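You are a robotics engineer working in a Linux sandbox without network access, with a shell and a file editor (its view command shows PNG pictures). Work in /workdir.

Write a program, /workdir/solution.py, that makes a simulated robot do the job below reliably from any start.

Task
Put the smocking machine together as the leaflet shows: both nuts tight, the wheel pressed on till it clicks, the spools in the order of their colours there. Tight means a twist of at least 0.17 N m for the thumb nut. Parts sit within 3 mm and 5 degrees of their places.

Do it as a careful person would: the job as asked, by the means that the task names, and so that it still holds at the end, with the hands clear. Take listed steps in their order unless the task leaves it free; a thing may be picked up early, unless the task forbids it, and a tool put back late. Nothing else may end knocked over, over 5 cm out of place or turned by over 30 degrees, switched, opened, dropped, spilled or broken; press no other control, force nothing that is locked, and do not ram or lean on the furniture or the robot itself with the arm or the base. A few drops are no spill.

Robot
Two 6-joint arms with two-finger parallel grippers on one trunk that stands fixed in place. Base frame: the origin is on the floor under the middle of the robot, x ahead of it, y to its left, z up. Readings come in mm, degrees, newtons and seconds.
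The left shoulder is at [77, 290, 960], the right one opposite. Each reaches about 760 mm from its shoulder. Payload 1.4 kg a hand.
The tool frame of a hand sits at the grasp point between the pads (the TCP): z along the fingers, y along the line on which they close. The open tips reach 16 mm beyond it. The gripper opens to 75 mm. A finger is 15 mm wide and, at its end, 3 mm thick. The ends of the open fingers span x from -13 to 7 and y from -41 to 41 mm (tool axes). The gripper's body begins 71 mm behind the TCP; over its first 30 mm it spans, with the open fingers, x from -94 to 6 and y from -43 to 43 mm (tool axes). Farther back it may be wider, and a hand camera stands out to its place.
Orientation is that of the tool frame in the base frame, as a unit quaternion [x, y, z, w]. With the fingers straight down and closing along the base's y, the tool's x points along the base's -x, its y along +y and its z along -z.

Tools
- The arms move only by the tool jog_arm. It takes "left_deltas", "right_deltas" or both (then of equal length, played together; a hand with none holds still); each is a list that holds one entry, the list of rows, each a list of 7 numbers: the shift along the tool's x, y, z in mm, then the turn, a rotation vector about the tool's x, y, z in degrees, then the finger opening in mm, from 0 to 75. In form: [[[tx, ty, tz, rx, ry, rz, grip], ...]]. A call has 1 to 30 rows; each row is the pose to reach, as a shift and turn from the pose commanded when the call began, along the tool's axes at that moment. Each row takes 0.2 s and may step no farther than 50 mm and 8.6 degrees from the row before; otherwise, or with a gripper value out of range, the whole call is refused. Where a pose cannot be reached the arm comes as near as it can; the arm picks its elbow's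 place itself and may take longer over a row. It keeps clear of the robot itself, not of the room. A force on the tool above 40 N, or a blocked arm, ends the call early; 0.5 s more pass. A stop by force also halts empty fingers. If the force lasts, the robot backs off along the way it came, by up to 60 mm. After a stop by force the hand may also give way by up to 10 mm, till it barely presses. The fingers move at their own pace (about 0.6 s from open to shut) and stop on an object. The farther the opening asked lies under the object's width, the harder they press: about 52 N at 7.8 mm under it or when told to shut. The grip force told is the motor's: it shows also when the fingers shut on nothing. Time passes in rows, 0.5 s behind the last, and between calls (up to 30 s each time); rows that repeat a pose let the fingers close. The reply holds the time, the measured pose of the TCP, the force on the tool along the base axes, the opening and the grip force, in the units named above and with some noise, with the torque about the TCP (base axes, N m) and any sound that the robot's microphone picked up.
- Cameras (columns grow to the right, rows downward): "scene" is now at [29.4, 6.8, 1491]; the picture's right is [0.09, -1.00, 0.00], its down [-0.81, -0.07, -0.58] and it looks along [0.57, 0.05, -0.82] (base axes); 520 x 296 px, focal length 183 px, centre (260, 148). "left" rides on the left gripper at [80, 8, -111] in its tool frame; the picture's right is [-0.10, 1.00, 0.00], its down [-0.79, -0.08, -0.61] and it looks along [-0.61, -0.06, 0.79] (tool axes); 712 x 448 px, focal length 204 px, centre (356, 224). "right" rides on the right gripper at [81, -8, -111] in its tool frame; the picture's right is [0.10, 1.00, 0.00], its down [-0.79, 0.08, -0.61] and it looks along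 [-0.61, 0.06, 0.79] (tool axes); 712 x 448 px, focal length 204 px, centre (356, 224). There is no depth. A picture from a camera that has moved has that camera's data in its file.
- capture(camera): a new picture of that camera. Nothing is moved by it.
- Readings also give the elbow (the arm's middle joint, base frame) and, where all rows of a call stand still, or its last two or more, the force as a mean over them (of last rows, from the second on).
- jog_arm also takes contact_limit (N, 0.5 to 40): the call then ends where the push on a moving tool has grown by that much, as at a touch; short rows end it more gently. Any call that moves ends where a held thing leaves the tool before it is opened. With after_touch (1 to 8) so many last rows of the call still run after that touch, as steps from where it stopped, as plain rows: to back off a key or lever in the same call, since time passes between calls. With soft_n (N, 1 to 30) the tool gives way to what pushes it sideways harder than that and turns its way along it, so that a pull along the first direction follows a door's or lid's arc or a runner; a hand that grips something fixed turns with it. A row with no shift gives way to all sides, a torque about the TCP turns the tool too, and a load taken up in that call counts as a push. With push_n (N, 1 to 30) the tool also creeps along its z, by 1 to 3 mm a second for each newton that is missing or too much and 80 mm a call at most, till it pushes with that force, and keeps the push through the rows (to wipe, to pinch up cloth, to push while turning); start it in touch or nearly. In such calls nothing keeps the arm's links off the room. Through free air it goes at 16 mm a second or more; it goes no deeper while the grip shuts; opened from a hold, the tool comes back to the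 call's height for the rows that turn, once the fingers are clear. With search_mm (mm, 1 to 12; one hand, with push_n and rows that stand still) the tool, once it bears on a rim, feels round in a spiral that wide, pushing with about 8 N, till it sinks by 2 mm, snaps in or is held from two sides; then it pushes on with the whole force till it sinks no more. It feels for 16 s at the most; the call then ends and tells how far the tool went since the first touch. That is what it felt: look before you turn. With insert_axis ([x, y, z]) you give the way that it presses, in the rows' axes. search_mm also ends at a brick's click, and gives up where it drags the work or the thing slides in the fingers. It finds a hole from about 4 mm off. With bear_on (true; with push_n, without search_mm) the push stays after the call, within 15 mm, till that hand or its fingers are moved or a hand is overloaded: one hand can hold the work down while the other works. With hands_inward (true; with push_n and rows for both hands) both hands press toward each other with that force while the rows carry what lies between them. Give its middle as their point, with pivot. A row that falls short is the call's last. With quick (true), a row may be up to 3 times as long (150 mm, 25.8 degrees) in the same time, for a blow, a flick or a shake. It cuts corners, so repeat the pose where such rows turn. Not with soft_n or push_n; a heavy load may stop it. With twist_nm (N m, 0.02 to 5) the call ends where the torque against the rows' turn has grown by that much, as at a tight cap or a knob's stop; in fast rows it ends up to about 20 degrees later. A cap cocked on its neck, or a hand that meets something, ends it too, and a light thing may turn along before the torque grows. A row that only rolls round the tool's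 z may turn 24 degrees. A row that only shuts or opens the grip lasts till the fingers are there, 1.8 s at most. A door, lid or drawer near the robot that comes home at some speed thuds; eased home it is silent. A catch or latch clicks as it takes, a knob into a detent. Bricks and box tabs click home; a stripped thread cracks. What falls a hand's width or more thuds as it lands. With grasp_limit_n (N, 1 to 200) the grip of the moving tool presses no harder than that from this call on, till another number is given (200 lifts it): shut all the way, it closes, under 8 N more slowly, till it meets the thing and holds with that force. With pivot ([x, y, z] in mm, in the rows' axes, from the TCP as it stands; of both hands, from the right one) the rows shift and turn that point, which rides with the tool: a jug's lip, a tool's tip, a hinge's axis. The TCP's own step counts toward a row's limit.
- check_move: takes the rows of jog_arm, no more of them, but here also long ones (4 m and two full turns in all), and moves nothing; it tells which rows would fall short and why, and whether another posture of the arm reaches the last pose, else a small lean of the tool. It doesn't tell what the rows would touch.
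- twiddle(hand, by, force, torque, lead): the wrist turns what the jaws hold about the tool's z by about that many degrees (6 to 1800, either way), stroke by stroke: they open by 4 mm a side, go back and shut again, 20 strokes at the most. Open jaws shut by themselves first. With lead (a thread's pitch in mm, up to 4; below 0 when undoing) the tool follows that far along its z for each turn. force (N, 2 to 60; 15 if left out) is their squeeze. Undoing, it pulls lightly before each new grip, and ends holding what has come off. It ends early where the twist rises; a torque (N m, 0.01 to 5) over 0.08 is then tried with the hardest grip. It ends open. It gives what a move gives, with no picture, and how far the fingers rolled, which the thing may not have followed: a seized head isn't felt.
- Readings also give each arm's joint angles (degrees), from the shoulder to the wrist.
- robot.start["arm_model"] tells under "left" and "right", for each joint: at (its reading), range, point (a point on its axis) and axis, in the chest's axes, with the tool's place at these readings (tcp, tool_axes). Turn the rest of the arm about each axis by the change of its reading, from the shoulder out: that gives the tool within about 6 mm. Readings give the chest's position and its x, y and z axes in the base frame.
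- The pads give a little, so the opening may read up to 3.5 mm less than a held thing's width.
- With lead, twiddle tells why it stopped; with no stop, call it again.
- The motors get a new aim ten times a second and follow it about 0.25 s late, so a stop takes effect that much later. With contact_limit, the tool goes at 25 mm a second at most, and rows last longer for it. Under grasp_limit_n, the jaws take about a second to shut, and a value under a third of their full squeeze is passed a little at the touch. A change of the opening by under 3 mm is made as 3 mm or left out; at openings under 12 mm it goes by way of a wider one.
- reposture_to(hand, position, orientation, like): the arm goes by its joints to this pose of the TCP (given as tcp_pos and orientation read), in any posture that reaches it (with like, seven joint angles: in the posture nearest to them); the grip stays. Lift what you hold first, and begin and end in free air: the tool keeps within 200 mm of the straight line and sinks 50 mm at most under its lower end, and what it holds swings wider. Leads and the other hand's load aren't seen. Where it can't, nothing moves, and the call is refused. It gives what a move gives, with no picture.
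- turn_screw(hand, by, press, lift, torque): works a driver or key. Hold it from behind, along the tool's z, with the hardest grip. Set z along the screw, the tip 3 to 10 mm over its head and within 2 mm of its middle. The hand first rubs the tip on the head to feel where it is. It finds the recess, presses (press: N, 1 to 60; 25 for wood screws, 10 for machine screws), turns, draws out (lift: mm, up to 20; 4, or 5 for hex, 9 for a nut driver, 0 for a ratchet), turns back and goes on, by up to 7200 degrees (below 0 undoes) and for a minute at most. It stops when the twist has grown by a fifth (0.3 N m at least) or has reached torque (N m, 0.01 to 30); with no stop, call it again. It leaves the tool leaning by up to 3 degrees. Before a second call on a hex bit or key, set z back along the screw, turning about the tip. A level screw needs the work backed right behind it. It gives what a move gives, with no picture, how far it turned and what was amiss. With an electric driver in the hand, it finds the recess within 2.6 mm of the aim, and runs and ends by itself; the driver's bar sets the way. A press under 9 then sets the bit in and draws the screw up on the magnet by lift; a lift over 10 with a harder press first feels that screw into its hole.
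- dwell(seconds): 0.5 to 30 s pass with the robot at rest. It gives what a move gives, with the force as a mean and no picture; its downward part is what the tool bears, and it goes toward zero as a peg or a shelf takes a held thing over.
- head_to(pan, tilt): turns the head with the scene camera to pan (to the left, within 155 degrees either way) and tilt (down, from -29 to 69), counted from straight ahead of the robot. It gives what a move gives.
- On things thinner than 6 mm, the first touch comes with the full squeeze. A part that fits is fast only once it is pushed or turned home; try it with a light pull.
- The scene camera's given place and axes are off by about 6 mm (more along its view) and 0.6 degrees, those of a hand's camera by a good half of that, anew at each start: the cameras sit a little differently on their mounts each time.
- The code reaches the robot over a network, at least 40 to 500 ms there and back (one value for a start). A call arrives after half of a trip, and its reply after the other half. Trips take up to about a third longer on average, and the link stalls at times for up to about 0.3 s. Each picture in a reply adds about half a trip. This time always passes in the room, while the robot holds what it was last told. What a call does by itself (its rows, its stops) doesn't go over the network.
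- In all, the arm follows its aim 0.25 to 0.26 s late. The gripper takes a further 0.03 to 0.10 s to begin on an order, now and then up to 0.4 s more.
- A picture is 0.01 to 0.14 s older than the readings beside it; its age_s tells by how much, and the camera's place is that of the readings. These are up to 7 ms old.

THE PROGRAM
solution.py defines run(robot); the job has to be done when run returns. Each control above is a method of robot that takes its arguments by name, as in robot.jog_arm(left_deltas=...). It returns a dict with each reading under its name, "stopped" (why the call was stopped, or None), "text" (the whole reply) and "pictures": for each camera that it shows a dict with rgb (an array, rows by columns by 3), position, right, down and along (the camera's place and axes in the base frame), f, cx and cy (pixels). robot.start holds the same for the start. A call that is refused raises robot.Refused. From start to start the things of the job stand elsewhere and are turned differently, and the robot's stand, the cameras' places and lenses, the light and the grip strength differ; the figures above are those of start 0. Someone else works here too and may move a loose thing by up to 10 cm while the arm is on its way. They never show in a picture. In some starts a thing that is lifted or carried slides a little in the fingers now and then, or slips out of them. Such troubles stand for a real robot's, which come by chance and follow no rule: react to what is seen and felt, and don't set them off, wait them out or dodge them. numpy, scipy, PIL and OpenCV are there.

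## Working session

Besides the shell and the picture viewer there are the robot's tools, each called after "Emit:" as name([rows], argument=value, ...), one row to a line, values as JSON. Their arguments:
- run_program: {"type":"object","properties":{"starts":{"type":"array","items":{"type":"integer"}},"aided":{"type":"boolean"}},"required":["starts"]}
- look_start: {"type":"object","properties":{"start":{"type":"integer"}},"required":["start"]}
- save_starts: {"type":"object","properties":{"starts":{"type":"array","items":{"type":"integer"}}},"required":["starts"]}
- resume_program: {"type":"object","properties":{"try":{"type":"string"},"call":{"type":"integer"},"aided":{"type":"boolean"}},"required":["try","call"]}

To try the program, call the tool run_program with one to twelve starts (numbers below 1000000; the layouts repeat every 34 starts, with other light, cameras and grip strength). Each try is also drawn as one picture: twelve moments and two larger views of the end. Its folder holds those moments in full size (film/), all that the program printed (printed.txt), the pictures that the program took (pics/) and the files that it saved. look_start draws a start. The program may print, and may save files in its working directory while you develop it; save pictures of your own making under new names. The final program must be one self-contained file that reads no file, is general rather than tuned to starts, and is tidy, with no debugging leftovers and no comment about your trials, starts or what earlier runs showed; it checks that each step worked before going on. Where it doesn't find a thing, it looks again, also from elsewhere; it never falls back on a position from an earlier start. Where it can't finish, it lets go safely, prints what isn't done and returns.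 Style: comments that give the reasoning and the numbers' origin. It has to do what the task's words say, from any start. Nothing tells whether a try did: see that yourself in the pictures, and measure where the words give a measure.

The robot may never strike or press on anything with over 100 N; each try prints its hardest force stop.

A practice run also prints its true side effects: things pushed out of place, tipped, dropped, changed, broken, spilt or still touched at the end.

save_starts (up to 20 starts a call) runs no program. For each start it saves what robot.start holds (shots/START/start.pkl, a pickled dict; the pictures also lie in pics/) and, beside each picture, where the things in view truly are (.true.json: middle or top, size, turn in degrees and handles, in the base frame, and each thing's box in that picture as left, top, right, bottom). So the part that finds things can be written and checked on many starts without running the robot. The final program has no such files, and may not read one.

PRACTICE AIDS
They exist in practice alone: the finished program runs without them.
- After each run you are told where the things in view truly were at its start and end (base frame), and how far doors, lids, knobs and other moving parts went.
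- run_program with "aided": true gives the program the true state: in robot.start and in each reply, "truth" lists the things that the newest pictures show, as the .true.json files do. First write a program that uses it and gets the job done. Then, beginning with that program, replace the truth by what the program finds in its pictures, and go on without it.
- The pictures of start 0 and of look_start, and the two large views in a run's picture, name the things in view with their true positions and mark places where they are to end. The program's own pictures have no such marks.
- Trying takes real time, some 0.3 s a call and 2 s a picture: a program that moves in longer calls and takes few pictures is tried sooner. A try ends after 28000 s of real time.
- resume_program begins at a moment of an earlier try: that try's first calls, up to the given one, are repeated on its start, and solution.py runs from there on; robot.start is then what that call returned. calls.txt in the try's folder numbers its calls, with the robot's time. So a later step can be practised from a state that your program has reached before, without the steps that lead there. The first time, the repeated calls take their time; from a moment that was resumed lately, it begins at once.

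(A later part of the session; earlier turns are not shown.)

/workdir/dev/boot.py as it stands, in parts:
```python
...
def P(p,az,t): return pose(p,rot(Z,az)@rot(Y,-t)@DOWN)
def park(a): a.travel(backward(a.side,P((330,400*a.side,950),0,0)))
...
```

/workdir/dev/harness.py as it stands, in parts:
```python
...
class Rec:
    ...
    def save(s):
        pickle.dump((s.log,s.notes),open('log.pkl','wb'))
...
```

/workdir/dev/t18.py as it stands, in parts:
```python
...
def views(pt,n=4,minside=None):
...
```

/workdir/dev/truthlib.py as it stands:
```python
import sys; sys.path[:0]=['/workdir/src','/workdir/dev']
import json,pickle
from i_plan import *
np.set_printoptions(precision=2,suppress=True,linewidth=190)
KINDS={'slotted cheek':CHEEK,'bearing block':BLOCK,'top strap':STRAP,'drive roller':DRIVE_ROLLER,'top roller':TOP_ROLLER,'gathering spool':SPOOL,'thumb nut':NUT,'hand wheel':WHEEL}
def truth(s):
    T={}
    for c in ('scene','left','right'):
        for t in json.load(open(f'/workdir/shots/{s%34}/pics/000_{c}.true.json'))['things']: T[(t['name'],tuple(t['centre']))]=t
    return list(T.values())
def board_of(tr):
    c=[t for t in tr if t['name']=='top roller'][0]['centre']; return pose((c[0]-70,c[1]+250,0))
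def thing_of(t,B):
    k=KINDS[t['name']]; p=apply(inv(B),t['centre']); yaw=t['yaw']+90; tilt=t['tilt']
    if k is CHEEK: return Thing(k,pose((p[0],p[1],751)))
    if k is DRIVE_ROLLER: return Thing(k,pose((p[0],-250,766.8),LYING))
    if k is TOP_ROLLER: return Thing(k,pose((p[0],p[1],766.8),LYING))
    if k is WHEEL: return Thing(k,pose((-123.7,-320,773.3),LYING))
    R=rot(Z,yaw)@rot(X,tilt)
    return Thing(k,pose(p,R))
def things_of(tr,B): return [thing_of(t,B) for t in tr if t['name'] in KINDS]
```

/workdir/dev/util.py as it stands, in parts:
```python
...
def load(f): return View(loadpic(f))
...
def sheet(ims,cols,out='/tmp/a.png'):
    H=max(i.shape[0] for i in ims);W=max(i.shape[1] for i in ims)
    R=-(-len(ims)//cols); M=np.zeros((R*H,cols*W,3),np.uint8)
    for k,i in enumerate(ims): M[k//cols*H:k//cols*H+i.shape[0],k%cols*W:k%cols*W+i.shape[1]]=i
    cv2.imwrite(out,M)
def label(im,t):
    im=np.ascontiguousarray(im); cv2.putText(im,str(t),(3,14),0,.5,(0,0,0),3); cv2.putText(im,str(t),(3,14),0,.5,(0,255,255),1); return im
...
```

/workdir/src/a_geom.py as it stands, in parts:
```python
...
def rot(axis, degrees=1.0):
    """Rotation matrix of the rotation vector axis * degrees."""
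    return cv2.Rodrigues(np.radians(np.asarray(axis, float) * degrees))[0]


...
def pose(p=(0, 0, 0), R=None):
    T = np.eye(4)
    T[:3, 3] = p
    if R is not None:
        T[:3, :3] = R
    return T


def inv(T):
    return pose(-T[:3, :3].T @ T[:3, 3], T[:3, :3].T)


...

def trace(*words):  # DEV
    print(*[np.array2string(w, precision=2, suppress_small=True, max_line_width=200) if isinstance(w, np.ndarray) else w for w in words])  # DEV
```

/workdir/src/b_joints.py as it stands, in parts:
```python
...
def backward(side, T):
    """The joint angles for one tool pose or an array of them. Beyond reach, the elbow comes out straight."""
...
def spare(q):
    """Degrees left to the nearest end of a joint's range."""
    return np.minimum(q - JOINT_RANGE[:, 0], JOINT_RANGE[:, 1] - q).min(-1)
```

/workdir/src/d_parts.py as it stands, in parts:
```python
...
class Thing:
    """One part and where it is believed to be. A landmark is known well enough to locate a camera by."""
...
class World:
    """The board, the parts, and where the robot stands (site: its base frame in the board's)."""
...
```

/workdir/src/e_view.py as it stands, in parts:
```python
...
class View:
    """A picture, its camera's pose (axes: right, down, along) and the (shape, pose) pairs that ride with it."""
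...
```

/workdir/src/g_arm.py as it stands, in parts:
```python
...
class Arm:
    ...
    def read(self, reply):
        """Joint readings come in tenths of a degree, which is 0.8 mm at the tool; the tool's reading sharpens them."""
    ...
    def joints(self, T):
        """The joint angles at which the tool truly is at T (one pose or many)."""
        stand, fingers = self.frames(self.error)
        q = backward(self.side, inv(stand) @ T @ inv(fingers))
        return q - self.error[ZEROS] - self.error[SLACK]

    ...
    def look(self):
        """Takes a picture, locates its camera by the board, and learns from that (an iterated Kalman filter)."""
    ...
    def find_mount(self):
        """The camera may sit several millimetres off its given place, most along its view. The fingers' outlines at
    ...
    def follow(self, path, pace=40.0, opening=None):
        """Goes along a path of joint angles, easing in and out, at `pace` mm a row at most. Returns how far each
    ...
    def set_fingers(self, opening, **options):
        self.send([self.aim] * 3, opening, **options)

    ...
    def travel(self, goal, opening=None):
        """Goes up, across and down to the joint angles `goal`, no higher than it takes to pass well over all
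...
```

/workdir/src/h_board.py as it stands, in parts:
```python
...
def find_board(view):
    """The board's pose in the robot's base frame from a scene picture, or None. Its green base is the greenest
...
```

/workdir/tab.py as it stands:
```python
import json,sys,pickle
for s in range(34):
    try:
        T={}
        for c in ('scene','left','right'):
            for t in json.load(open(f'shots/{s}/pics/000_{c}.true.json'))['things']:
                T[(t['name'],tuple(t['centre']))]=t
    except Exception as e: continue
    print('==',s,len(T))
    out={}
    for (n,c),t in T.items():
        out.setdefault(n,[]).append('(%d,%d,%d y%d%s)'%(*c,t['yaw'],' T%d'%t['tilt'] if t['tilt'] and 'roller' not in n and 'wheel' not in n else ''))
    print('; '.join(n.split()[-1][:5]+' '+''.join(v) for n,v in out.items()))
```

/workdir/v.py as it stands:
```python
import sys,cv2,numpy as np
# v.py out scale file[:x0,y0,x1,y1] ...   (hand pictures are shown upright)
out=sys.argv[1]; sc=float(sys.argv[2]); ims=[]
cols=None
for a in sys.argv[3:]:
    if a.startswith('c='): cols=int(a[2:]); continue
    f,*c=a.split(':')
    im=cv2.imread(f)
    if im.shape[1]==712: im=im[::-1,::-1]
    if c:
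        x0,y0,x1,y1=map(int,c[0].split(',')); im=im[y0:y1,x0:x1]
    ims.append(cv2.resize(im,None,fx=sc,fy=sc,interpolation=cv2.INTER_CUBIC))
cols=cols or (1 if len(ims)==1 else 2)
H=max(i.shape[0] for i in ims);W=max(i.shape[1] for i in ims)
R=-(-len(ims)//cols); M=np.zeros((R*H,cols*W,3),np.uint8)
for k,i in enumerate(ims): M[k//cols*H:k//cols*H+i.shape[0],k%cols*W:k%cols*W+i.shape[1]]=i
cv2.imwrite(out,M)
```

```bash
cd /workdir && python v.py /tmp/a.png 2.4 shots/0/pics/000_scene.png && python v.py /tmp/b.png 1.7 runs/004_start0/pics/007_right.png && python tab.py | head -70
```

```text
== 0 16
cheek (560,185,793 y-90)(560,115,793 y-90); block (504,254,756 y25)(422,226,756 y157); strap (343,-80,753 y135)(398,-201,753 y-159); rolle (510,-360,767 y180); rolle (580,-350,767 y180); spool (388,75,764 y-25)(475,334,751 y-8 T90)(576,40,764 y97)(351,222,764 y149)(561,240,764 y-17); nut (469,-250,756 y-95)(365,-371,756 y-153); wheel (386,-420,773 y180)
== 1 16
cheek (510,285,793 y-90)(510,215,793 y-90); block (435,275,756 y103)(330,470,747 y126); strap (298,40,753 y103)(353,-104,753 y147); rolle (460,-260,767 y180); rolle (530,-250,767 y180); spool (330,200,764 y-90)(400,427,755 y174)(444,171,764 y173)(458,391,764 y-108)(308,292,764 y-147); nut (347,-198,756 y102)(262,-271,751 y63 T45); wheel (336,-320,773 y180)
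== 2 16
cheek (610,285,793 y-90)(610,215,793 y-90); block (545,328,756 y47)(448,389,756 y112); strap (376,326,753 y-58)(631,131,753 y110); rolle (560,-260,767 y180); rolle (630,-250,767 y180); spool (475,135,764 y88)(472,248,764 y-20)(558,129,764 y-116)(533,376,764 y95)(491,362,764 y-61); nut (447,-118,756 y-69)(390,-392,756 y-175); wheel (436,-320,773 y180)
== 3 16
cheek (560,235,793 y-90)(560,165,793 y-90); block (483,358,752 y-178 T35)(358,384,747 y-150); strap (342,-46,753 y104)(465,86,753 y-54); rolle (510,-310,767 y180); rolle (580,-300,767 y180); spool (404,-143,764 y65)(501,223,764 y179)(528,101,764 y-129)(436,252,764 y-113)(379,266,764 y8); nut (447,-247,756 y12)(344,-176,756 y-150); wheel (386,-370,773 y180)
== 4 16
cheek (560,185,793 y-90)(560,115,793 y-90); block (357,290,756 y-54)(365,247,756 y163); strap (330,158,753 y-13)(451,41,753 y-73); rolle (510,-360,767 y180); rolle (580,-350,767 y180); spool (377,36,764 y-20)(490,331,751 y-1 T90)(587,64,764 y154)(489,202,764 y-89)(380,150,764 y-90); nut (401,-237,756 y-176)(625,-343,756 y66); wheel (386,-420,773 y180)
== 5 16
cheek (460,285,793 y-90)(460,215,793 y-90); block (391,482,747 y-169)(382,428,747 y-91); strap (228,280,753 y115)(392,151,753 y19); rolle (410,-260,767 y180); rolle (480,-250,767 y180); spool (487,130,764 y111)(324,288,764 y104)(334,142,764 y-57)(357,350,764 y-79)(443,357,764 y107); nut (357,-157,756 y102)(221,-21,756 y-161); wheel (286,-320,773 y180)
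== 6 16
cheek (510,235,793 y-90)(510,165,793 y-90); block (515,372,747 y74)(486,320,756 y2); strap (311,-11,753 y151)(410,110,753 y-90); rolle (460,-310,767 y180); rolle (530,-300,767 y180); spool (330,150,764 y-90)(362,303,764 y-113)(475,108,764 y123)(376,378,751 y-175 T90)(364,406,755 y-111); nut (355,-114,756 y168)(292,-71,756 y113); wheel (336,-370,773 y180)
== 7 16
cheek (510,185,793 y-90)(510,115,793 y-90); block (389,179,756 y-164)(510,270,756 y30); strap (255,134,744 y-17)(373,61,753 y-20); rolle (460,-360,767 y180); rolle (530,-350,767 y180); spool (510,34,764 y101)(384,280,764 y41)(330,50,764 y-90)(306,203,764 y-90)(410,222,764 y-76); nut (360,-255,756 y-135)(313,-181,756 y-173); wheel (336,-420,773 y180)
== 8 16
cheek (510,335,793 y-90)(510,265,793 y-90); block (439,366,756 y2)(366,342,756 y149); strap (299,105,753 y-146)(350,-8,753 y-76); rolle (460,-210,767 y180); rolle (530,-200,767 y180); spool (521,185,764 y-35)(450,418,764 y-69)(330,200,764 y-90)(304,336,764 y-63)(389,443,764 y-116); nut (358,-92,756 y-81)(262,-296,751 y117 T45); wheel (336,-270,773 y180)
== 9 16
cheek (510,285,793 y-90)(510,215,793 y-90); block (494,389,756 y-121)(376,450,747 y-41); strap (248,354,744 y180)(437,198,753 y-25); rolle (460,-260,767 y180); rolle (530,-250,767 y180); spool (334,174,764 y83)(445,274,764 y145)(539,128,764 y-87)(402,350,764 y-64)(307,303,764 y141); nut (321,-58,756 y-61)(300,-230,756 y-94); wheel (336,-320,773 y180)
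== 10 16
cheek (460,235,793 y-90)(460,165,793 y-90); block (441,360,751 y-80 T35)(386,208,756 y76); strap (191,-7,744 y-10)(371,-210,753 y169); rolle (410,-310,767 y180); rolle (480,-300,767 y180); spool (404,118,764 y-129)(375,377,755 y92)(285,-108,764 y-7)(270,345,764 y-2)(324,431,755 y-43); nut (318,-253,756 y5)(234,-115,756 y36); wheel (287,-370,773 y180)
== 11 16
cheek (510,285,793 y-90)(510,215,793 y-90); block (422,475,747 y132)(369,295,756 y151); strap (295,-33,753 y97)(466,143,753 y-13); rolle (460,-260,767 y180); rolle (530,-250,767 y180); spool (447,207,764 y149)(347,421,751 y-2 T90)(376,208,764 y2)(411,366,764 y-41)(310,271,764 y77); nut (332,-72,756 y18)(277,-140,756 y-29); wheel (336,-320,773 y180)
== 12 16
cheek (560,235,793 y-90)(560,165,793 y-90); block (525,390,747 y-2)(563,286,756 y-16); strap (303,124,747 y171 T90)(442,132,753 y88); rolle (510,-310,767 y180); rolle (580,-300,767 y180); spool (475,91,764 y132)(491,321,764 y50)(582,107,764 y19)(406,446,755 y-17)(497,274,764 y-173); nut (398,-180,756 y28)(638,-309,756 y57); wheel (386,-370,773 y180)
== 13 16
cheek (510,235,793 y-90)(510,165,793 y-90); block (500,333,756 y-40)(403,361,747 y-94); strap (258,313,751 y-103 T14)(399,139,753 y31); rolle (460,-310,767 y180); rolle (530,-300,767 y180); spool (437,87,764 y-164)(399,223,764 y128)(503,99,764 y104)(427,287,764 y110)(441,346,764 y42); nut (417,-238,756 y110)(319,-150,756 y129); wheel (337,-370,773 y180)
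== 14 16
cheek (560,235,793 y-90)(560,165,793 y-90); block (438,384,747 y-137)(486,292,756 y-76); strap (348,-113,753 y-99)(564,95,753 y-20); rolle (510,-310,767 y180); rolle (580,-300,767 y180); spool (419,145,764 y140)(422,338,764 y-126)(466,155,764 y-156)(414,254,764 y93)(519,405,755 y150); nut (448,-187,756 y-159)(343,1,756 y171); wheel (387,-370,773 y180)
== 15 16
cheek (560,235,793 y-90)(560,165,793 y-90); block (540,345,756 y33)(373,286,756 y-125); strap (351,-56,753 y-28)(430,136,753 y86); rolle (510,-310,767 y180); rolle (580,-300,767 y180); spool (532,78,764 y101)(567,284,764 y108)(458,89,764 y-128)(493,365,755 y-123)(453,285,764 y27); nut (446,-195,756 y-66)(670,-280,747 y-128 T180); wheel (386,-370,773 y180)
== 16 16
cheek (460,285,793 y-90)(460,215,793 y-90); block (426,355,756 y123)(301,251,756 y156); strap (240,327,753 y38)(360,160,753 y-90); rolle (410,-260,767 y180); rolle (480,-250,767 y180); spool (280,200,764 y-90)(398,477,755 y59)(280,150,764 y-90)(337,481,755 y-145)(364,326,764 y-93); nut (331,-168,756 y-169)(360,-369,756 y31); wheel (286,-320,773 y180)
== 17 16
cheek (460,335,793 y-90)(460,265,793 y-90); block (318,442,756 y-176)(326,342,756 y100); strap (527,403,753 y56)(361,248,753 y-135); rolle (410,-210,767 y180); rolle (480,-200,767 y180); spool (445,214,764 y23)(453,421,764 y100)(390,194,764 y175)(392,507,755 y-110)(253,416,764 y167); nut (337,-151,756 y-50)(197,154,747 y-53); wheel (286,-270,773 y180)
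== 18 16
cheek (510,185,793 y-90)(510,115,793 y-90); block (501,243,756 y-100)(460,309,751 y-36 T34); strap (286,30,753 y-139)(430,108,753 y-45); rolle (460,-360,767 y180); rolle (530,-350,767 y180); spool (347,48,764 y85)(379,229,764 y103)(489,60,764 y-69)(370,182,764 y115)(412,283,764 y57); nut (351,-211,756 y96)(323,-513,752 y-4 T90); wheel (336,-420,773 y180)
== 19 16
cheek (510,135,793 y-90)(510,65,793 y-90); block (376,164,756 y-6)(433,214,756 y-114); strap (288,162,753 y-37)(446,16,753 y-15); rolle (460,-410,767 y180); rolle (530,-400,767 y180); spool (515,-7,764 y110)(354,248,764 y-139)(344,-230,764 y25)(478,186,764 y-164)(434,132,764 y146); nut (344,-290,756 y151)(345,-563,752 y-1 T90); wheel (336,-470,773 y180)
== 20 16
cheek (610,285,793 y-90)(610,215,793 y-90); block (431,393,756 y-137)(547,334,756 y-104); strap (417,-70,753 y20)(544,206,753 y121); rolle (560,-260,767 y180); rolle (630,-250,767 y180); spool (455,163,764 y145)(535,397,764 y120)(602,133,764 y81)(438,328,764 y143)(550,268,764 y140); nut (472,-135,756 y-62)(477,-233,756 y-172); wheel (437,-320,773 y180)
== 21 16
cheek (610,135,793 y-90)(610,65,793 y-90); block (472,200,756 y50)(401,216,756 y18); strap (351,100,747 y11 T90)(525,-12,753 y-6); rolle (560,-410,767 y180); rolle (630,-400,767 y180); spool (620,14,764 y96)(553,292,755 y32)(430,0,764 y-90)(580,210,764 y-110)(542,341,755 y-122); nut (506,-359,756 y-169)(512,-563,752 y-177 T90); wheel (436,-470,773 y180)
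== 22 16
cheek (510,285,793 y-90)(510,215,793 y-90); block (322,391,756 y163)(406,465,747 y-120); strap (315,126,753 y-3)(330,-77,753 y-8); rolle (460,-260,767 y180); rolle (530,-250,767 y180); spool (330,200,764 y-90)(515,383,764 y-25)(456,150,764 y117)(419,391,764 y15)(518,333,764 y66); nut (381,-189,756 y58)(289,-61,756 y-172); wheel (336,-320,773 y180)
== 23 16
cheek (610,285,793 y-90)(610,215,793 y-90); block (548,353,756 y64)(473,288,756 y-110); strap (375,387,753 y105)(504,173,753 y-91); rolle (560,-260,767 y180); rolle (630,-250,767 y180); spool (587,146,764 y-40)(492,331,764 y128)(449,162,764 y21)(458,424,751 y179 T90)(505,422,751 y0 T90); nut (506,-194,756 y151)(407,-381,756 y-20); wheel (436,-320,773 y180)
== 24 16
cheek (560,335,793 y-90)(560,265,793 y-90); block (436,545,747 y152)(413,344,756 y139); strap (483,197,753 y36); rolle (510,-210,767 y180); rolle (580,-200,767 y180); spool (578,193,764 y133)(430,430,764 y140)(409,244,764 y104)(522,530,755 y-123)(530,437,764 y-179); nut (377,-64,756 y127)(324,-243,756 y119); wheel (386,-270,773 y180); board (480,50,753 y-90)
== 25 16
cheek (610,285,793 y-90)(610,215,793 y-90); block (423,326,756 y167)(523,463,747 y-160); strap (660,331,753 y-2)(586,161,753 y58); rolle (560,-260,767 y180); rolle (630,-250,767 y180); spool (430,200,764 y-90)(485,392,764 y-93)(488,170,764 y174)(444,475,755 y-41)(466,273,764 y52); nut (424,-121,756 y12)(701,-313,752 y-94 T90); wheel (436,-320,773 y180)
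== 26 16
cheek (460,285,793 y-90)(460,215,793 y-90); block (408,413,751 y153 T34)(409,472,747 y-162); strap (203,230,747 y-177 T90)(483,131,753 y-108); rolle (410,-260,767 y180); rolle (480,-250,767 y180); spool (296,156,764 y-36)(262,399,764 y-145)(360,178,764 y-134)(316,251,764 y-6)(325,385,764 y27); nut (276,-93,756 y94)(257,-9,756 y-159); wheel (286,-320,773 y180)
== 27 16
cheek (560,235,793 y-90)(560,165,793 y-90); block (570,288,756 y-125)(437,220,756 y-157); strap (333,140,753 y151)(511,99,753 y65); rolle (510,-310,767 y180); rolle (580,-300,767 y180); spool (429,151,764 y-3)(483,210,764 y12)(380,100,764 y-90)(439,298,764 y156)(392,374,755 y75); nut (409,-132,756 y85)(438,-280,756 y111); wheel (386,-370,773 y180)
== 28 16
cheek (560,185,793 y-90)(560,115,793 y-90); block (388,253,756 y-51)(394,297,756 y-133); strap (523,47,753 y180); rolle (510,-360,767 y180); rolle (580,-350,767 y180); spool (380,100,764 y-90)(547,233,764 y138)(380,50,764 y-90)(567,329,755 y-5)(484,156,764 y-48); nut (413,-181,756 y106)(297,-88,747 y111); wheel (386,-420,773 y180); board (480,-100,753 y-90)
== 29 16
cheek (460,235,793 y-90)(460,165,793 y-90); block (314,243,756 y-53)(398,301,756 y10); strap (522,285,753 y134)(485,94,753 y168); rolle (410,-310,767 y180); rolle (480,-300,767 y180); spool (397,126,764 y-43)(257,302,764 y0)(307,113,764 y15)(268,389,755 y2)(350,283,764 y-178); nut (289,-249,756 y-136)(266,-40,756 y-105); wheel (286,-370,773 y180)
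== 30 16
cheek (510,285,793 y-90)(510,215,793 y-90); block (467,366,756 y-66)(505,383,756 y-89); strap (254,-19,747 y-11 T90)(480,143,753 y41); rolle (460,-260,767 y180); rolle (530,-250,767 y180); spool (330,200,764 y-90)(327,398,764 y144)(402,150,764 y-91)(386,294,764 y-78)(404,432,755 y151); nut (323,-189,756 y99)(257,44,747 y-33); wheel (337,-320,773 y180)
== 31 16
cheek (460,235,793 y-90)(460,165,793 y-90); block (254,343,756 y24)(391,435,747 y-63); strap (249,-75,753 y-88)(460,98,753 y-42); rolle (410,-310,767 y180); rolle (480,-300,767 y180); spool (328,129,764 y94)(406,372,751 y-178 T90)(368,151,764 y-68)(309,318,764 y-139)(402,226,764 y5); nut (284,-246,756 y0)(230,-268,756 y-72); wheel (286,-370,773 y180)
== 32 16
cheek (610,285,793 y-90)(610,215,793 y-90); block (616,339,756 y53)(475,373,756 y139); strap (382,415,750 y154 T13)(572,146,753 y-69); rolle (560,-260,767 y180); rolle (630,-250,767 y180); spool (443,208,764 y-40)(464,480,755 y39)(460,139,764 y-180)(586,418,755 y176)(552,295,764 y-39); nut (514,-208,756 y-29)(497,-374,756 y-81); wheel (437,-320,773 y180)
== 33 16
cheek (510,135,793 y-90)(510,65,793 y-90); block (340,309,747 y151)(513,184,756 y157); strap (292,-241,753 y-101)(379,46,753 y17); rolle (460,-410,767 y180); rolle (530,-400,767 y180); spool (514,-2,764 y85)(366,224,764 y-146)(407,-286,764 y-168)(425,318,755 y-18)(307,98,764 y-3); nut (331,-353,756 y-96)(303,-530,756 y29); wheel (336,-470,773 y180)
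```

View /tmp/a.png

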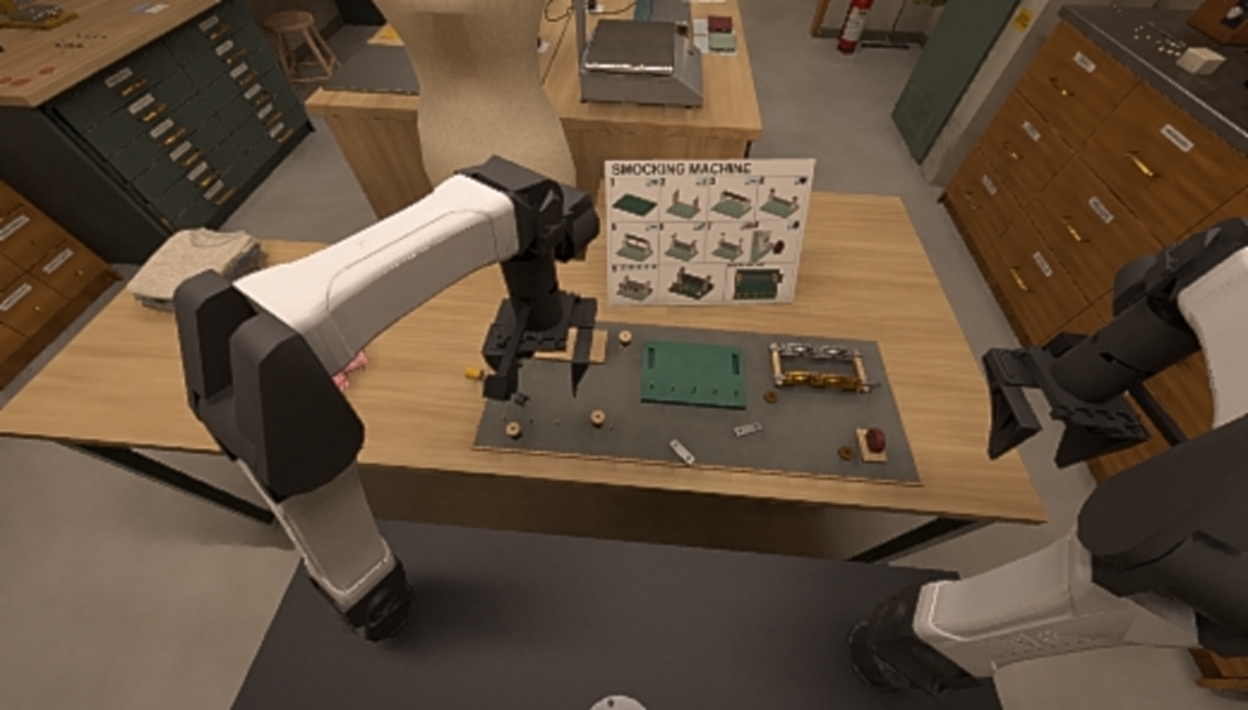

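View /tmp/b.png

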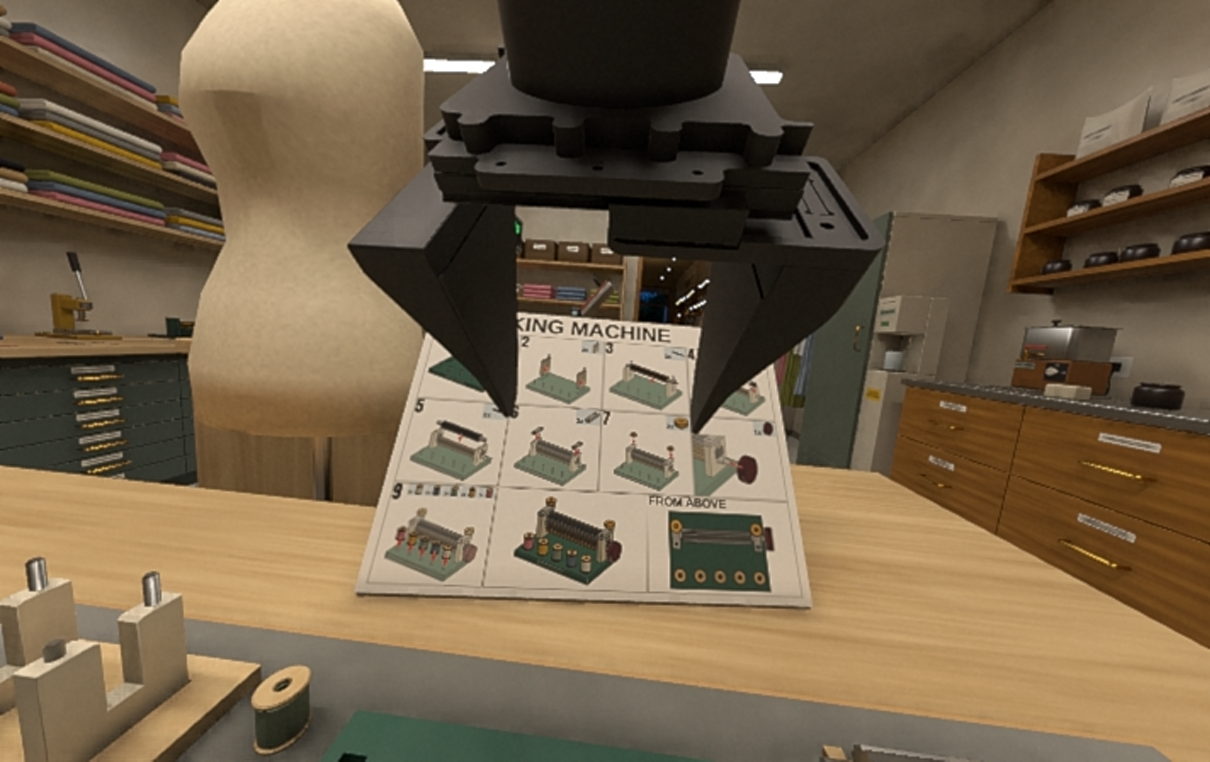

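```bash
cd /workdir && cat runs/004_start0/pics/007_right.json; echo; python - <<'E'
import json,collections
N=collections.Counter()
for s in range(34):
    for c in ('scene','left','right'):
        d=json.load(open(f'shots/{s}/pics/000_{c}.true.json'))
        for t in d['things']: N[t['name']]+=1
print(N, d.keys())
E
python v.py /tmp/a.png 1.15 $(for s in 1 2 3 5 10 12 15 17 19 21 24 25; do echo shots/$s/pics/000_scene.png:60,20,460,250; done) c=3
```

```text
{"position": [412.6, -128.3, 987.5], "right": [-0.0675, 0.9954, -0.0683], "down": [0.0505, 0.0718, 0.9961], "along": [0.9964, 0.0638, -0.0552], "f": 203.8, "cx": 356.0, "cy": 224.0, "age_s": 0.125}
Counter({'gathering spool': 510, 'slotted cheek': 204, 'bearing block': 204, 'thumb nut': 204, 'top strap': 198, 'drive roller': 102, 'top roller': 102, 'hand wheel': 102, 'smocking parts board': 6}) dict_keys(['time_s', 'things'])
```

View /tmp/a.png

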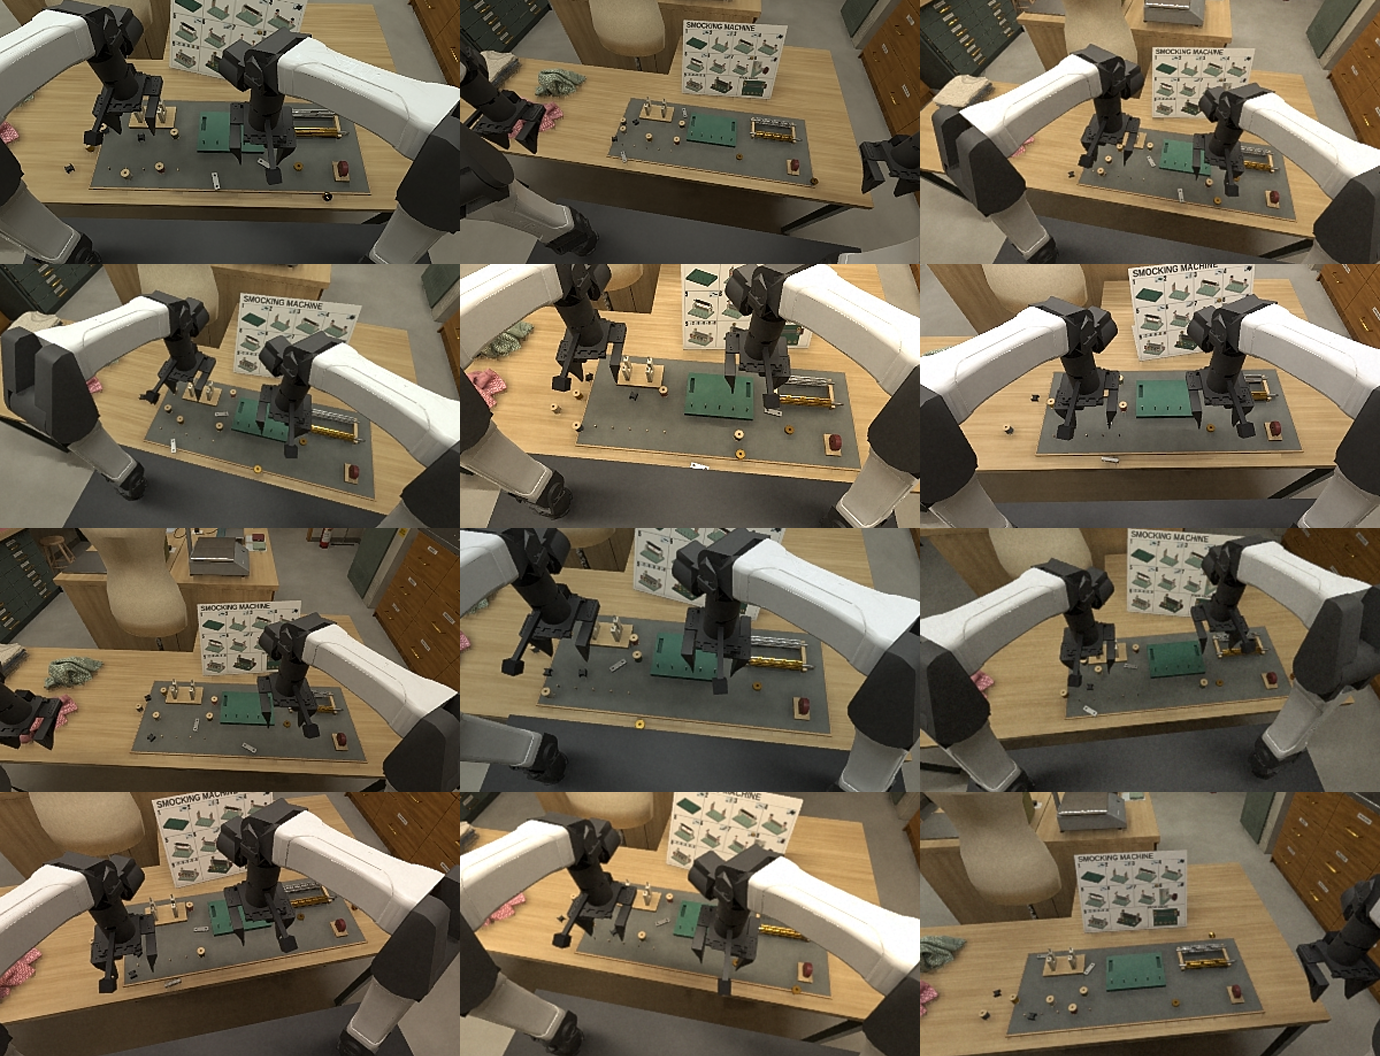

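```bash
cd /workdir && cat > solution.py <<'E'
import sys; sys.path[:0]=['/workdir/src','/workdir/dev']
from job1 import *
import time
LOOK=np.array([-np.sin(np.radians(15)),0,np.cos(np.radians(15))])
def viewpoint(arm,spot,height=872):
    best=None
    for az,t in itertools.product(range(-90,91,15),(-15,-5,5,15,30)):
        R=rot(Z,az)@rot(Y,-t)@DOWN; ray=R@LOOK; off=R@arm.mount[:3,3]
        eye=spot-ray*(height+off[2]-spot[2])/-ray[2]
        q=arm.joints(pose(eye-off,R))
        c=((t+5)/20)**2+(q[5]/50)**2+(max(25-spare(q),0)/10)**2
        if spare(q)>3 and (best is None or c<best[0]): best=(c,q,az,t)
    return best
def run(robot):
    r=Rec(robot); t0=time.time(); views=[]
    try:
        arms=[Arm(r,h) for h in ('left','right')]
        for a in arms: a.follow(np.linspace(a.q,backward(a.side,P((330,400*a.side,950),0,0)),10))
        r.head_to(pan=0,tilt=52)
        v=View(r.capture(camera='scene')['pictures']['scene']); views.append(v)
        B=find_board(v); w=World(inv(B)); v.T=w.site@v.told
        w.things=[Thing(CHEEK,pose((50,y,751))) for y in (215,285)]+[Thing(DRIVE_ROLLER,pose((0,-250,766.8),LYING)),Thing(TOP_ROLLER,pose((70,-250,766.8),LYING)),Thing(WHEEL,pose((-123.7,-320,773.3),LYING))]
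        for a in arms: a.site,a.world=w.site,w
        for a in arms:
            s=a.side
            a.travel(a.joints(P((-110,170*s,880),-25*s,5)))
            a.find_mount(); a.set_fingers(75.)
            views.append(a.look())
            spots=[(-150,60),(20,60),(20,250),(20,440),(-150,440),(-150,250)] if s>0 else [(-150,-130),(-150,-330),(30,-330),(20,-130)]
            for x,y in spots:
                b=viewpoint(a,np.array([x,y,MAT]))
                if b is None: print('no view',x,y); continue
                a.travel(b[1]); views.append(a.look())
            if s<0:
                for T in (P((40,-20,900),0,35),P((20,-60,900),10,30)):
                    q=a.joints(T)
                    if spare(q)>0: a.travel(q); views.append(a.look()); break
                else: print('no leaflet view')
            park(a)
        print('clock',r.last['clock'],'real',time.time()-t0,t0)
    finally:
        for v in views: v.maps={}; del v.light,v.tone
        pickle.dump(views,open('views.pkl','wb')); r.save()
E
sed -i 's/^def trace(\*words):  # DEV/QUIET = []  # DEV\ndef trace(*words):  # DEV\n    if words[0] in QUIET: return  # DEV/' src/a_geom.py; sed -i "s/^def run(robot):/QUIET+=['travel']\ndef run(robot):/" solution.py
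```

```text
(no output)
```

Emit:
run_program(starts=[1,3,21,23], aided=true)

```text
start 1: the program ran to its end; ended at 77 s after 46 calls; force stops 0; side effects: none; picture: runs/025_start1/film.png
truly, at the start (base frame, mm): slotted cheek middle [510.0, 285.0, 793.0], turned -90.0 degrees; bearing block middle [435.0, 275.0, 756.0], turned 103.0 degrees; top strap middle [298.0, 40.0, 753.0], turned 103.0 degrees; slotted cheek middle [510.0, 215.0, 793.0], turned -90.0 degrees; bearing block middle [330.0, 470.0, 747.0], turned 126.0 degrees; top strap middle [353.0, -104.0, 753.0], turned 147.0 degrees; drive roller middle [460.0, -260.0, 767.0], turned 180.0 degrees; top roller middle [530.0, -250.0, 767.0], turned 180.0 degrees; gathering spool middle [330.0, 200.0, 764.0], turned -90.0 degrees; gathering spool middle [400.0, 427.0, 755.0], turned 174.0 degrees; gathering spool middle [444.0, 171.0, 764.0], turned 173.0 degrees; gathering spool middle [458.0, 391.0, 764.0], turned -108.0 degrees; gathering spool middle [308.0, 292.0, 764.0], turned -147.0 degrees; thumb nut middle [347.0, -198.0, 756.0], turned 102.0 degrees; thumb nut middle [262.0, -271.0, 751.0], turned 63.0 degrees; hand wheel middle [336.0, -320.0, 773.0], turned 180.0 degrees
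truly, at the end (base frame, mm): slotted cheek middle [510.0, 285.0, 793.0], turned -90.0 degrees; bearing block middle [435.0, 275.0, 756.0], turned 103.0 degrees; top strap middle [298.0, 40.0, 753.0], turned 103.0 degrees; slotted cheek middle [510.0, 215.0, 793.0], turned -90.0 degrees; bearing block middle [330.0, 470.0, 747.0], turned 126.0 degrees; top strap middle [353.0, -104.0, 753.0], turned 147.0 degrees; drive roller middle [460.0, -260.0, 767.0], turned 180.0 degrees; top roller middle [530.0, -250.0, 767.0], turned 180.0 degrees; gathering spool middle [330.0, 200.0, 764.0], turned -90.0 degrees; gathering spool middle [400.0, 427.0, 755.0], turned 174.0 degrees; gathering spool middle [444.0, 171.0, 764.0], turned 173.0 degrees; gathering spool middle [458.0, 391.0, 764.0], turned -108.0 degrees; gathering spool middle [308.0, 292.0, 764.0], turned -147.0 degrees; thumb nut middle [347.0, -198.0, 756.0], turned 102.0 degrees; thumb nut middle [262.0, -271.0, 751.0], turned 63.0 degrees; hand wheel middle [336.0, -320.0, 773.0], turned 180.0 degrees
board [449.73   7.7   -0.09] [ 0.    0.   -0.11] 0.78
mount left 0.86 [ 1.84  0.53 -4.06 -0.29 -0.34 -0.03]
look left 0.88 1738 [-10.72  13.92  -4.42  -2.97  -0.88  -2.15]
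look left 0.84 1894 [ 2.01 -0.64 -0.9   0.3   0.2   0.04]
look left 0.79 2472 [-0.63 -0.75 -0.4   0.13  0.13 -0.05]
look left 0.86 2434 [ 0.71  0.   -0.21 -0.24 -0.05  0.03]
look left 0.89 1453 [ 0.41 -0.71  0.34  0.02 -0.1   0.03]
look left 0.86 1206 [ 0.29  0.05 -0.76  0.17 -0.3  -0.04]
look left 0.87 1840 [ 0.08  0.13 -0.28 -0.19 -0.18 -0.02]
mount right 0.82 [ 1.25 -0.8   1.17  0.26  0.3   0.28]
look right 0.85 1816 [-9.55  6.35 -0.41  0.12  0.75 -0.67]
look right 0.86 1689 [ 0.47  0.65 -1.48 -0.01 -0.18 -0.11]
look right 0.86 2037 [-1.19  1.09 -0.18  0.68 -0.2   0.12]
look right 0.89 1707 [-0.65 -0.42  0.57 -0.01  0.22 -0.08]
look right 0.84 1532 [-0.3  -0.48  0.16 -0.2   0.19 -0.09]
look right 0.87 2060 [-0.65 -0.74  0.56 -0.09  0.43  0.11]
clock 76.5 real 54.39093780517578 1798640955.4472516

start 3: the program ran to its end; ended at 72 s after 46 calls; force stops 0; side effects: none; picture: runs/025_start3/film.png
truly, at the start (base frame, mm): slotted cheek middle [560.0, 235.0, 793.0], turned -90.0 degrees; bearing block middle [483.0, 358.0, 752.0], turned -178.0 degrees; top strap middle [342.0, -46.0, 753.0], turned 104.0 degrees; slotted cheek middle [560.0, 165.0, 793.0], turned -90.0 degrees; bearing block middle [358.0, 384.0, 747.0], turned -150.0 degrees; top strap middle [465.0, 86.0, 753.0], turned -54.0 degrees; drive roller middle [510.0, -310.0, 767.0], turned 180.0 degrees; top roller middle [580.0, -300.0, 767.0], turned 180.0 degrees; gathering spool middle [404.0, -143.0, 764.0], turned 65.0 degrees; gathering spool middle [501.0, 223.0, 764.0], turned 179.0 degrees; gathering spool middle [528.0, 101.0, 764.0], turned -129.0 degrees; gathering spool middle [436.0, 252.0, 764.0], turned -113.0 degrees; gathering spool middle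 [379.0, 266.0, 764.0], turned 8.0 degrees; thumb nut middle [447.0, -247.0, 756.0], turned 12.0 degrees; thumb nut middle [344.0, -176.0, 756.0], turned -150.0 degrees; hand wheel middle [386.0, -370.0, 773.0], turned 180.0 degrees
truly, at the end (base frame, mm): slotted cheek middle [560.0, 235.0, 793.0], turned -90.0 degrees; bearing block middle [483.0, 358.0, 752.0], turned -178.0 degrees; top strap middle [342.0, -46.0, 753.0], turned 104.0 degrees; slotted cheek middle [560.0, 165.0, 793.0], turned -90.0 degrees; bearing block middle [358.0, 384.0, 747.0], turned -150.0 degrees; top strap middle [465.0, 86.0, 753.0], turned -54.0 degrees; drive roller middle [510.0, -310.0, 767.0], turned 180.0 degrees; top roller middle [580.0, -300.0, 767.0], turned 180.0 degrees; gathering spool middle [404.0, -143.0, 764.0], turned 65.0 degrees; gathering spool middle [501.0, 223.0, 764.0], turned 179.0 degrees; gathering spool middle [528.0, 101.0, 764.0], turned -129.0 degrees; gathering spool middle [436.0, 252.0, 764.0], turned -113.0 degrees; gathering spool middle [379.0, 266.0, 764.0], turned 8.0 degrees; thumb nut middle [447.0, -247.0, 756.0], turned 12.0 degrees; thumb nut middle [344.0, -176.0, 756.0], turned -150.0 degrees; hand wheel middle [386.0, -370.0, 773.0], turned 180.0 degrees
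board [511.46 -48.81   0.02] [-0.   -0.    0.22] 0.84
mount left 0.86 [ 0.04  0.59 -2.4  -0.27 -0.29 -0.41]
look left 0.86 1856 [4.84 2.26 4.03 2.89 2.3  1.97]
look left 0.80 1742 [-0.49  1.13 -0.11  0.5  -0.06  0.  ]
look left 0.80 2376 [-1.55 -0.77 -0.33  0.03  0.25 -0.04]
look left 0.81 2283 [-0.02 -0.57  0.33 -0.04  0.06 -0.05]
look left 0.82 1030 [ 0.07 -0.32  0.05  0.15  0.08  0.09]
look left 0.83 1504 [ 1.23  0.2  -0.51  0.2  -0.53 -0.15]
look left 0.85 1715 [ 0.85  0.3  -0.43 -0.11 -0.28  0.07]
mount right 0.86 [-1.6  -0.12 -1.82  0.25 -0.17  0.03]
look right 0.84 1704 [ 4.4  -4.03 -1.3   1.57  0.18  1.44]
look right 0.85 1611 [ 0.99  0.13 -1.57 -0.08 -0.12 -0.15]
look right 0.89 2187 [ 0.15  0.68 -0.1   0.36 -0.16  0.14]
look right 0.88 1738 [-1.02 -0.12 -0.29  0.07  0.34 -0.06]
look right 0.83 2494 [-0.86 -0.29  0.26 -0.06  0.18 -0.04]
look right 0.85 1961 [-0.12 -1.47  0.3  -0.07  0.38  0.02]
clock 71.7 real 51.96393132209778 1798640955.3437412

start 21: the program ran to its end; ended at 77 s after 44 calls; force stops 0; side effects: none; picture: runs/025_start21/film.png
truly, at the start (base frame, mm): slotted cheek middle [610.0, 135.0, 793.0], turned -90.0 degrees; bearing block middle [472.0, 200.0, 756.0], turned 50.0 degrees; top strap middle [351.0, 100.0, 747.0], turned 11.0 degrees; slotted cheek middle [610.0, 65.0, 793.0], turned -90.0 degrees; bearing block middle [401.0, 216.0, 756.0], turned 18.0 degrees; top strap middle [525.0, -12.0, 753.0], turned -6.0 degrees; drive roller middle [560.0, -410.0, 767.0], turned 180.0 degrees; top roller middle [630.0, -400.0, 767.0], turned 180.0 degrees; gathering spool middle [620.0, 14.0, 764.0], turned 96.0 degrees; gathering spool middle [553.0, 292.0, 755.0], turned 32.0 degrees; gathering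 spool middle [430.0, 0.0, 764.0], turned -90.0 degrees; gathering spool middle [580.0, 210.0, 764.0], turned -110.0 degrees; gathering spool middle [542.0, 341.0, 755.0], turned -122.0 degrees; thumb nut middle [506.0, -359.0, 756.0], turned -169.0 degrees; thumb nut middle [512.0, -563.0, 752.0], turned -177.0 degrees; hand wheel middle [436.0, -470.0, 773.0], turned 180.0 degrees
truly, at the end (base frame, mm): slotted cheek middle [610.0, 135.0, 793.0], turned -90.0 degrees; bearing block middle [472.0, 200.0, 756.0], turned 50.0 degrees; top strap middle [351.0, 100.0, 747.0], turned 11.0 degrees; slotted cheek middle [610.0, 65.0, 793.0], turned -90.0 degrees; bearing block middle [401.0, 216.0, 756.0], turned 18.0 degrees; top strap middle [525.0, -12.0, 753.0], turned -6.0 degrees; drive roller middle [560.0, -410.0, 767.0], turned 180.0 degrees; top roller middle [630.0, -400.0, 767.0], turned 180.0 degrees; gathering spool middle [620.0, 14.0, 764.0], turned 96.0 degrees; gathering spool middle [553.0, 292.0, 755.0], turned 32.0 degrees; gathering spool middle [430.0, 0.0, 764.0], turned -90.0 degrees; gathering spool middle [580.0, 210.0, 764.0], turned -110.0 degrees; gathering spool middle [542.0, 341.0, 755.0], turned -122.0 degrees; thumb nut middle [506.0, -359.0, 756.0], turned -169.0 degrees; thumb nut middle [512.0, -563.0, 752.0], turned -177.0 degrees; hand wheel middle [436.0, -470.0, 773.0], turned 180.0 degrees
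board [ 549.46 -148.     -0.07] [0.   0.   0.53] 0.76
mount left 0.88 [ 2.39 -3.43 -0.99 -0.03 -0.21 -0.05]
look left 0.91 1989 [-9.74  0.49  0.56  2.48  1.36  1.9 ]
look left 0.88 1987 [ 1.76 -1.07  0.51  0.38  0.01 -0.12]
no view 20 60
look left 0.87 2317 [-0.54 -1.71 -0.44 -0.21  0.21 -0.02]
look left 0.89 2134 [-0.17 -2.15 -0.33 -0.16  0.14  0.02]
look left 0.90 1952 [ 2.21 -0.05 -1.25 -0.11 -0.38  0.06]
look left 0.91 1476 [-0.07 -0.39  0.34 -0.05 -0.04 -0.12]
mount right 0.83 [ 2.71  0.06 -0.97  0.25  0.1   0.21]
look right 0.87 1877 [-9.28  1.99 -0.6  -0.88 -0.7   0.59]
look right 0.85 2501 [ 0.35 -0.65 -0.22  0.03 -0.16 -0.19]
look right 0.91 1824 [ 1.3  -1.03 -1.35  0.16  0.05 -0.03]
look right 0.89 1478 [-0.55  0.21 -0.05  0.16  0.2   0.01]
look right 0.84 2614 [-0.35 -0.23 -0.26 -0.03  0.18  0.1 ]
look right 0.86 2024 [-0.87  0.18 -0.44 -0.05  0.31  0.21]
clock 76.8 real 53.482654333114624 1798640955.3262973

start 23: the program ran to its end; ended at 74 s after 46 calls; force stops 0; side effects: none; picture: runs/025_start23/film.png
truly, at the start (base frame, mm): slotted cheek middle [610.0, 285.0, 793.0], turned -90.0 degrees; bearing block middle [548.0, 353.0, 756.0], turned 64.0 degrees; top strap middle [375.0, 387.0, 753.0], turned 105.0 degrees; slotted cheek middle [610.0, 215.0, 793.0], turned -90.0 degrees; bearing block middle [473.0, 288.0, 756.0], turned -110.0 degrees; top strap middle [504.0, 173.0, 753.0], turned -91.0 degrees; drive roller middle [560.0, -260.0, 767.0], turned 180.0 degrees; top roller middle [630.0, -250.0, 767.0], turned 180.0 degrees; gathering spool middle [587.0, 146.0, 764.0], turned -40.0 degrees; gathering spool middle [492.0, 331.0, 764.0], turned 128.0 degrees; gathering spool middle [449.0, 162.0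, 764.0], turned 21.0 degrees; gathering spool middle [458.0, 424.0, 751.0], turned 179.0 degrees; gathering spool middle [505.0, 422.0, 751.0], turned 0.0 degrees; thumb nut middle [506.0, -194.0, 756.0], turned 151.0 degrees; thumb nut middle [407.0, -381.0, 756.0], turned -20.0 degrees; hand wheel middle [436.0, -320.0, 773.0], turned 180.0 degrees
truly, at the end (base frame, mm): slotted cheek middle [610.0, 285.0, 793.0], turned -90.0 degrees; bearing block middle [548.0, 353.0, 756.0], turned 64.0 degrees; top strap middle [375.0, 387.0, 753.0], turned 105.0 degrees; slotted cheek middle [610.0, 215.0, 793.0], turned -90.0 degrees; bearing block middle [473.0, 288.0, 756.0], turned -110.0 degrees; top strap middle [504.0, 173.0, 753.0], turned -91.0 degrees; drive roller middle [560.0, -260.0, 767.0], turned 180.0 degrees; top roller middle [630.0, -250.0, 767.0], turned 180.0 degrees; gathering spool middle [587.0, 146.0, 764.0], turned -40.0 degrees; gathering spool middle [492.0, 331.0, 764.0], turned 128.0 degrees; gathering spool middle [449.0, 162.0, 764.0], turned 21.0 degrees; gathering spool middle [458.0, 424.0, 751.0], turned 179.0 degrees; gathering spool middle [505.0, 422.0, 751.0], turned 0.0 degrees; thumb nut middle [506.0, -194.0, 756.0], turned 151.0 degrees; thumb nut middle [407.0, -381.0, 756.0], turned -20.0 degrees; hand wheel middle [436.0, -320.0, 773.0], turned 180.0 degrees
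board [566.07   2.16   0.1 ] [ 0.   -0.   -0.03] 0.67
mount left 0.88 [-5.26  1.22  0.86 -0.12 -0.02  0.  ]
look left 0.90 1749 [12.84  9.15 -0.11  0.24  1.04 -4.3 ]
look left 0.86 1877 [ 0.63 -1.6  -0.65  0.42 -0.01 -0.11]
look left 0.85 2466 [-0.33 -0.05  0.19 -0.02  0.17  0.13]
look left 0.86 2462 [ 0.24 -0.11  0.26 -0.14  0.12 -0.04]
look left 0.88 1085 [-0.49 -0.95  0.9  -0.14 -0.03 -0.04]
look left 0.88 1567 [ 0.99 -0.59  0.36  0.05 -0.18 -0.06]
look left 0.90 1294 [ 1.09 -0.18 -0.37 -0.09 -0.4  -0.08]
mount right 0.88 [ 1.16  1.85 -4.71  0.09  0.03  0.62]
look right 0.88 2038 [ 3.92  5.35 -1.92  0.35 -0.35 -1.84]
look right 0.88 1707 [-0.26  0.13  0.58 -0.01 -0.06  0.03]
look right 0.88 2151 [-0.26 -0.44  0.57  0.29 -0.16  0.1 ]
look right 0.90 1801 [-0.19 -0.73  0.48 -0.03  0.03 -0.11]
look right 0.86 2462 [-0.22  0.13 -0.02 -0.08  0.15  0.15]
look right 0.86 2183 [-0.8  -0.58 -0.13 -0.07  0.13  0.04]
clock 73.6 real 52.20511794090271 1798640955.4011881
```

```bash
ls /workdir/runs | tail -5
```

```text
024_start7
025_start1
025_start21
025_start23
025_start3
```

```bash
cd /workdir && python - <<'E'
import re
s=open('src/a_geom.py').read()
i=s.index('QUIET = []')
s=s[:i]+'''def trace(*words):  # DEV
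    with open("trace.txt", "a") as f: print(*[np.array2string(w, precision=2, suppress_small=True, max_line_width=200) if isinstance(w, np.ndarray) else w for w in words], file=f)  # DEV
'''
open('src/a_geom.py','w').write(s)
E
sed -i "/^QUIET/d" solution.py
cat > dev/data.py <<'E'
from truthlib import *
from util import *
import glob
def views_of(folder):
    vs=pickle.load(open(folder+'/views.pkl','rb')); out=[]
    for u in vs:
        v=View(dict(rgb=u.rgb,right=u.told[:3,0],down=u.told[:3,1],along=u.told[:3,2],position=u.told[:3,3],f=u.f,cx=u.centre[0]+.5,cy=u.centre[1]+.5))
        v.T,v.riders,v.located=u.T,u.riders,getattr(u,'located',False); out.append(v)
    return out
def truth_of(folder):
    T={}
    for n,name,k,q in pickle.load(open(folder+'/log.pkl','rb'))[0]:
        for t in q.get('truth') or []: T[(t['name'],tuple(t['centre']))]=t
    return list(T.values())
E
cd dev && python - <<'E'
from data import *
vs=views_of('/workdir/runs/025_start3')
sheet([label(cv2.resize(v.rgb[::-1,::-1,::-1],None,fx=.68,fy=.68,interpolation=cv2.INTER_AREA),k+1) for k,v in enumerate(vs[1:])],3)
print({t['name'] for t in truth_of('/workdir/runs/025_start3')})
for s in (1,3,21,23): print([t for t in truth_of('/workdir/runs/025_start%d'%s) if t['name'] not in KINDS])
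E
```

```text
{'drive roller', 'top roller', 'top strap', 'bearing block', 'slotted cheek', 'thumb nut', 'gathering spool', 'hand wheel'}
[]
[]
[]
[]
```

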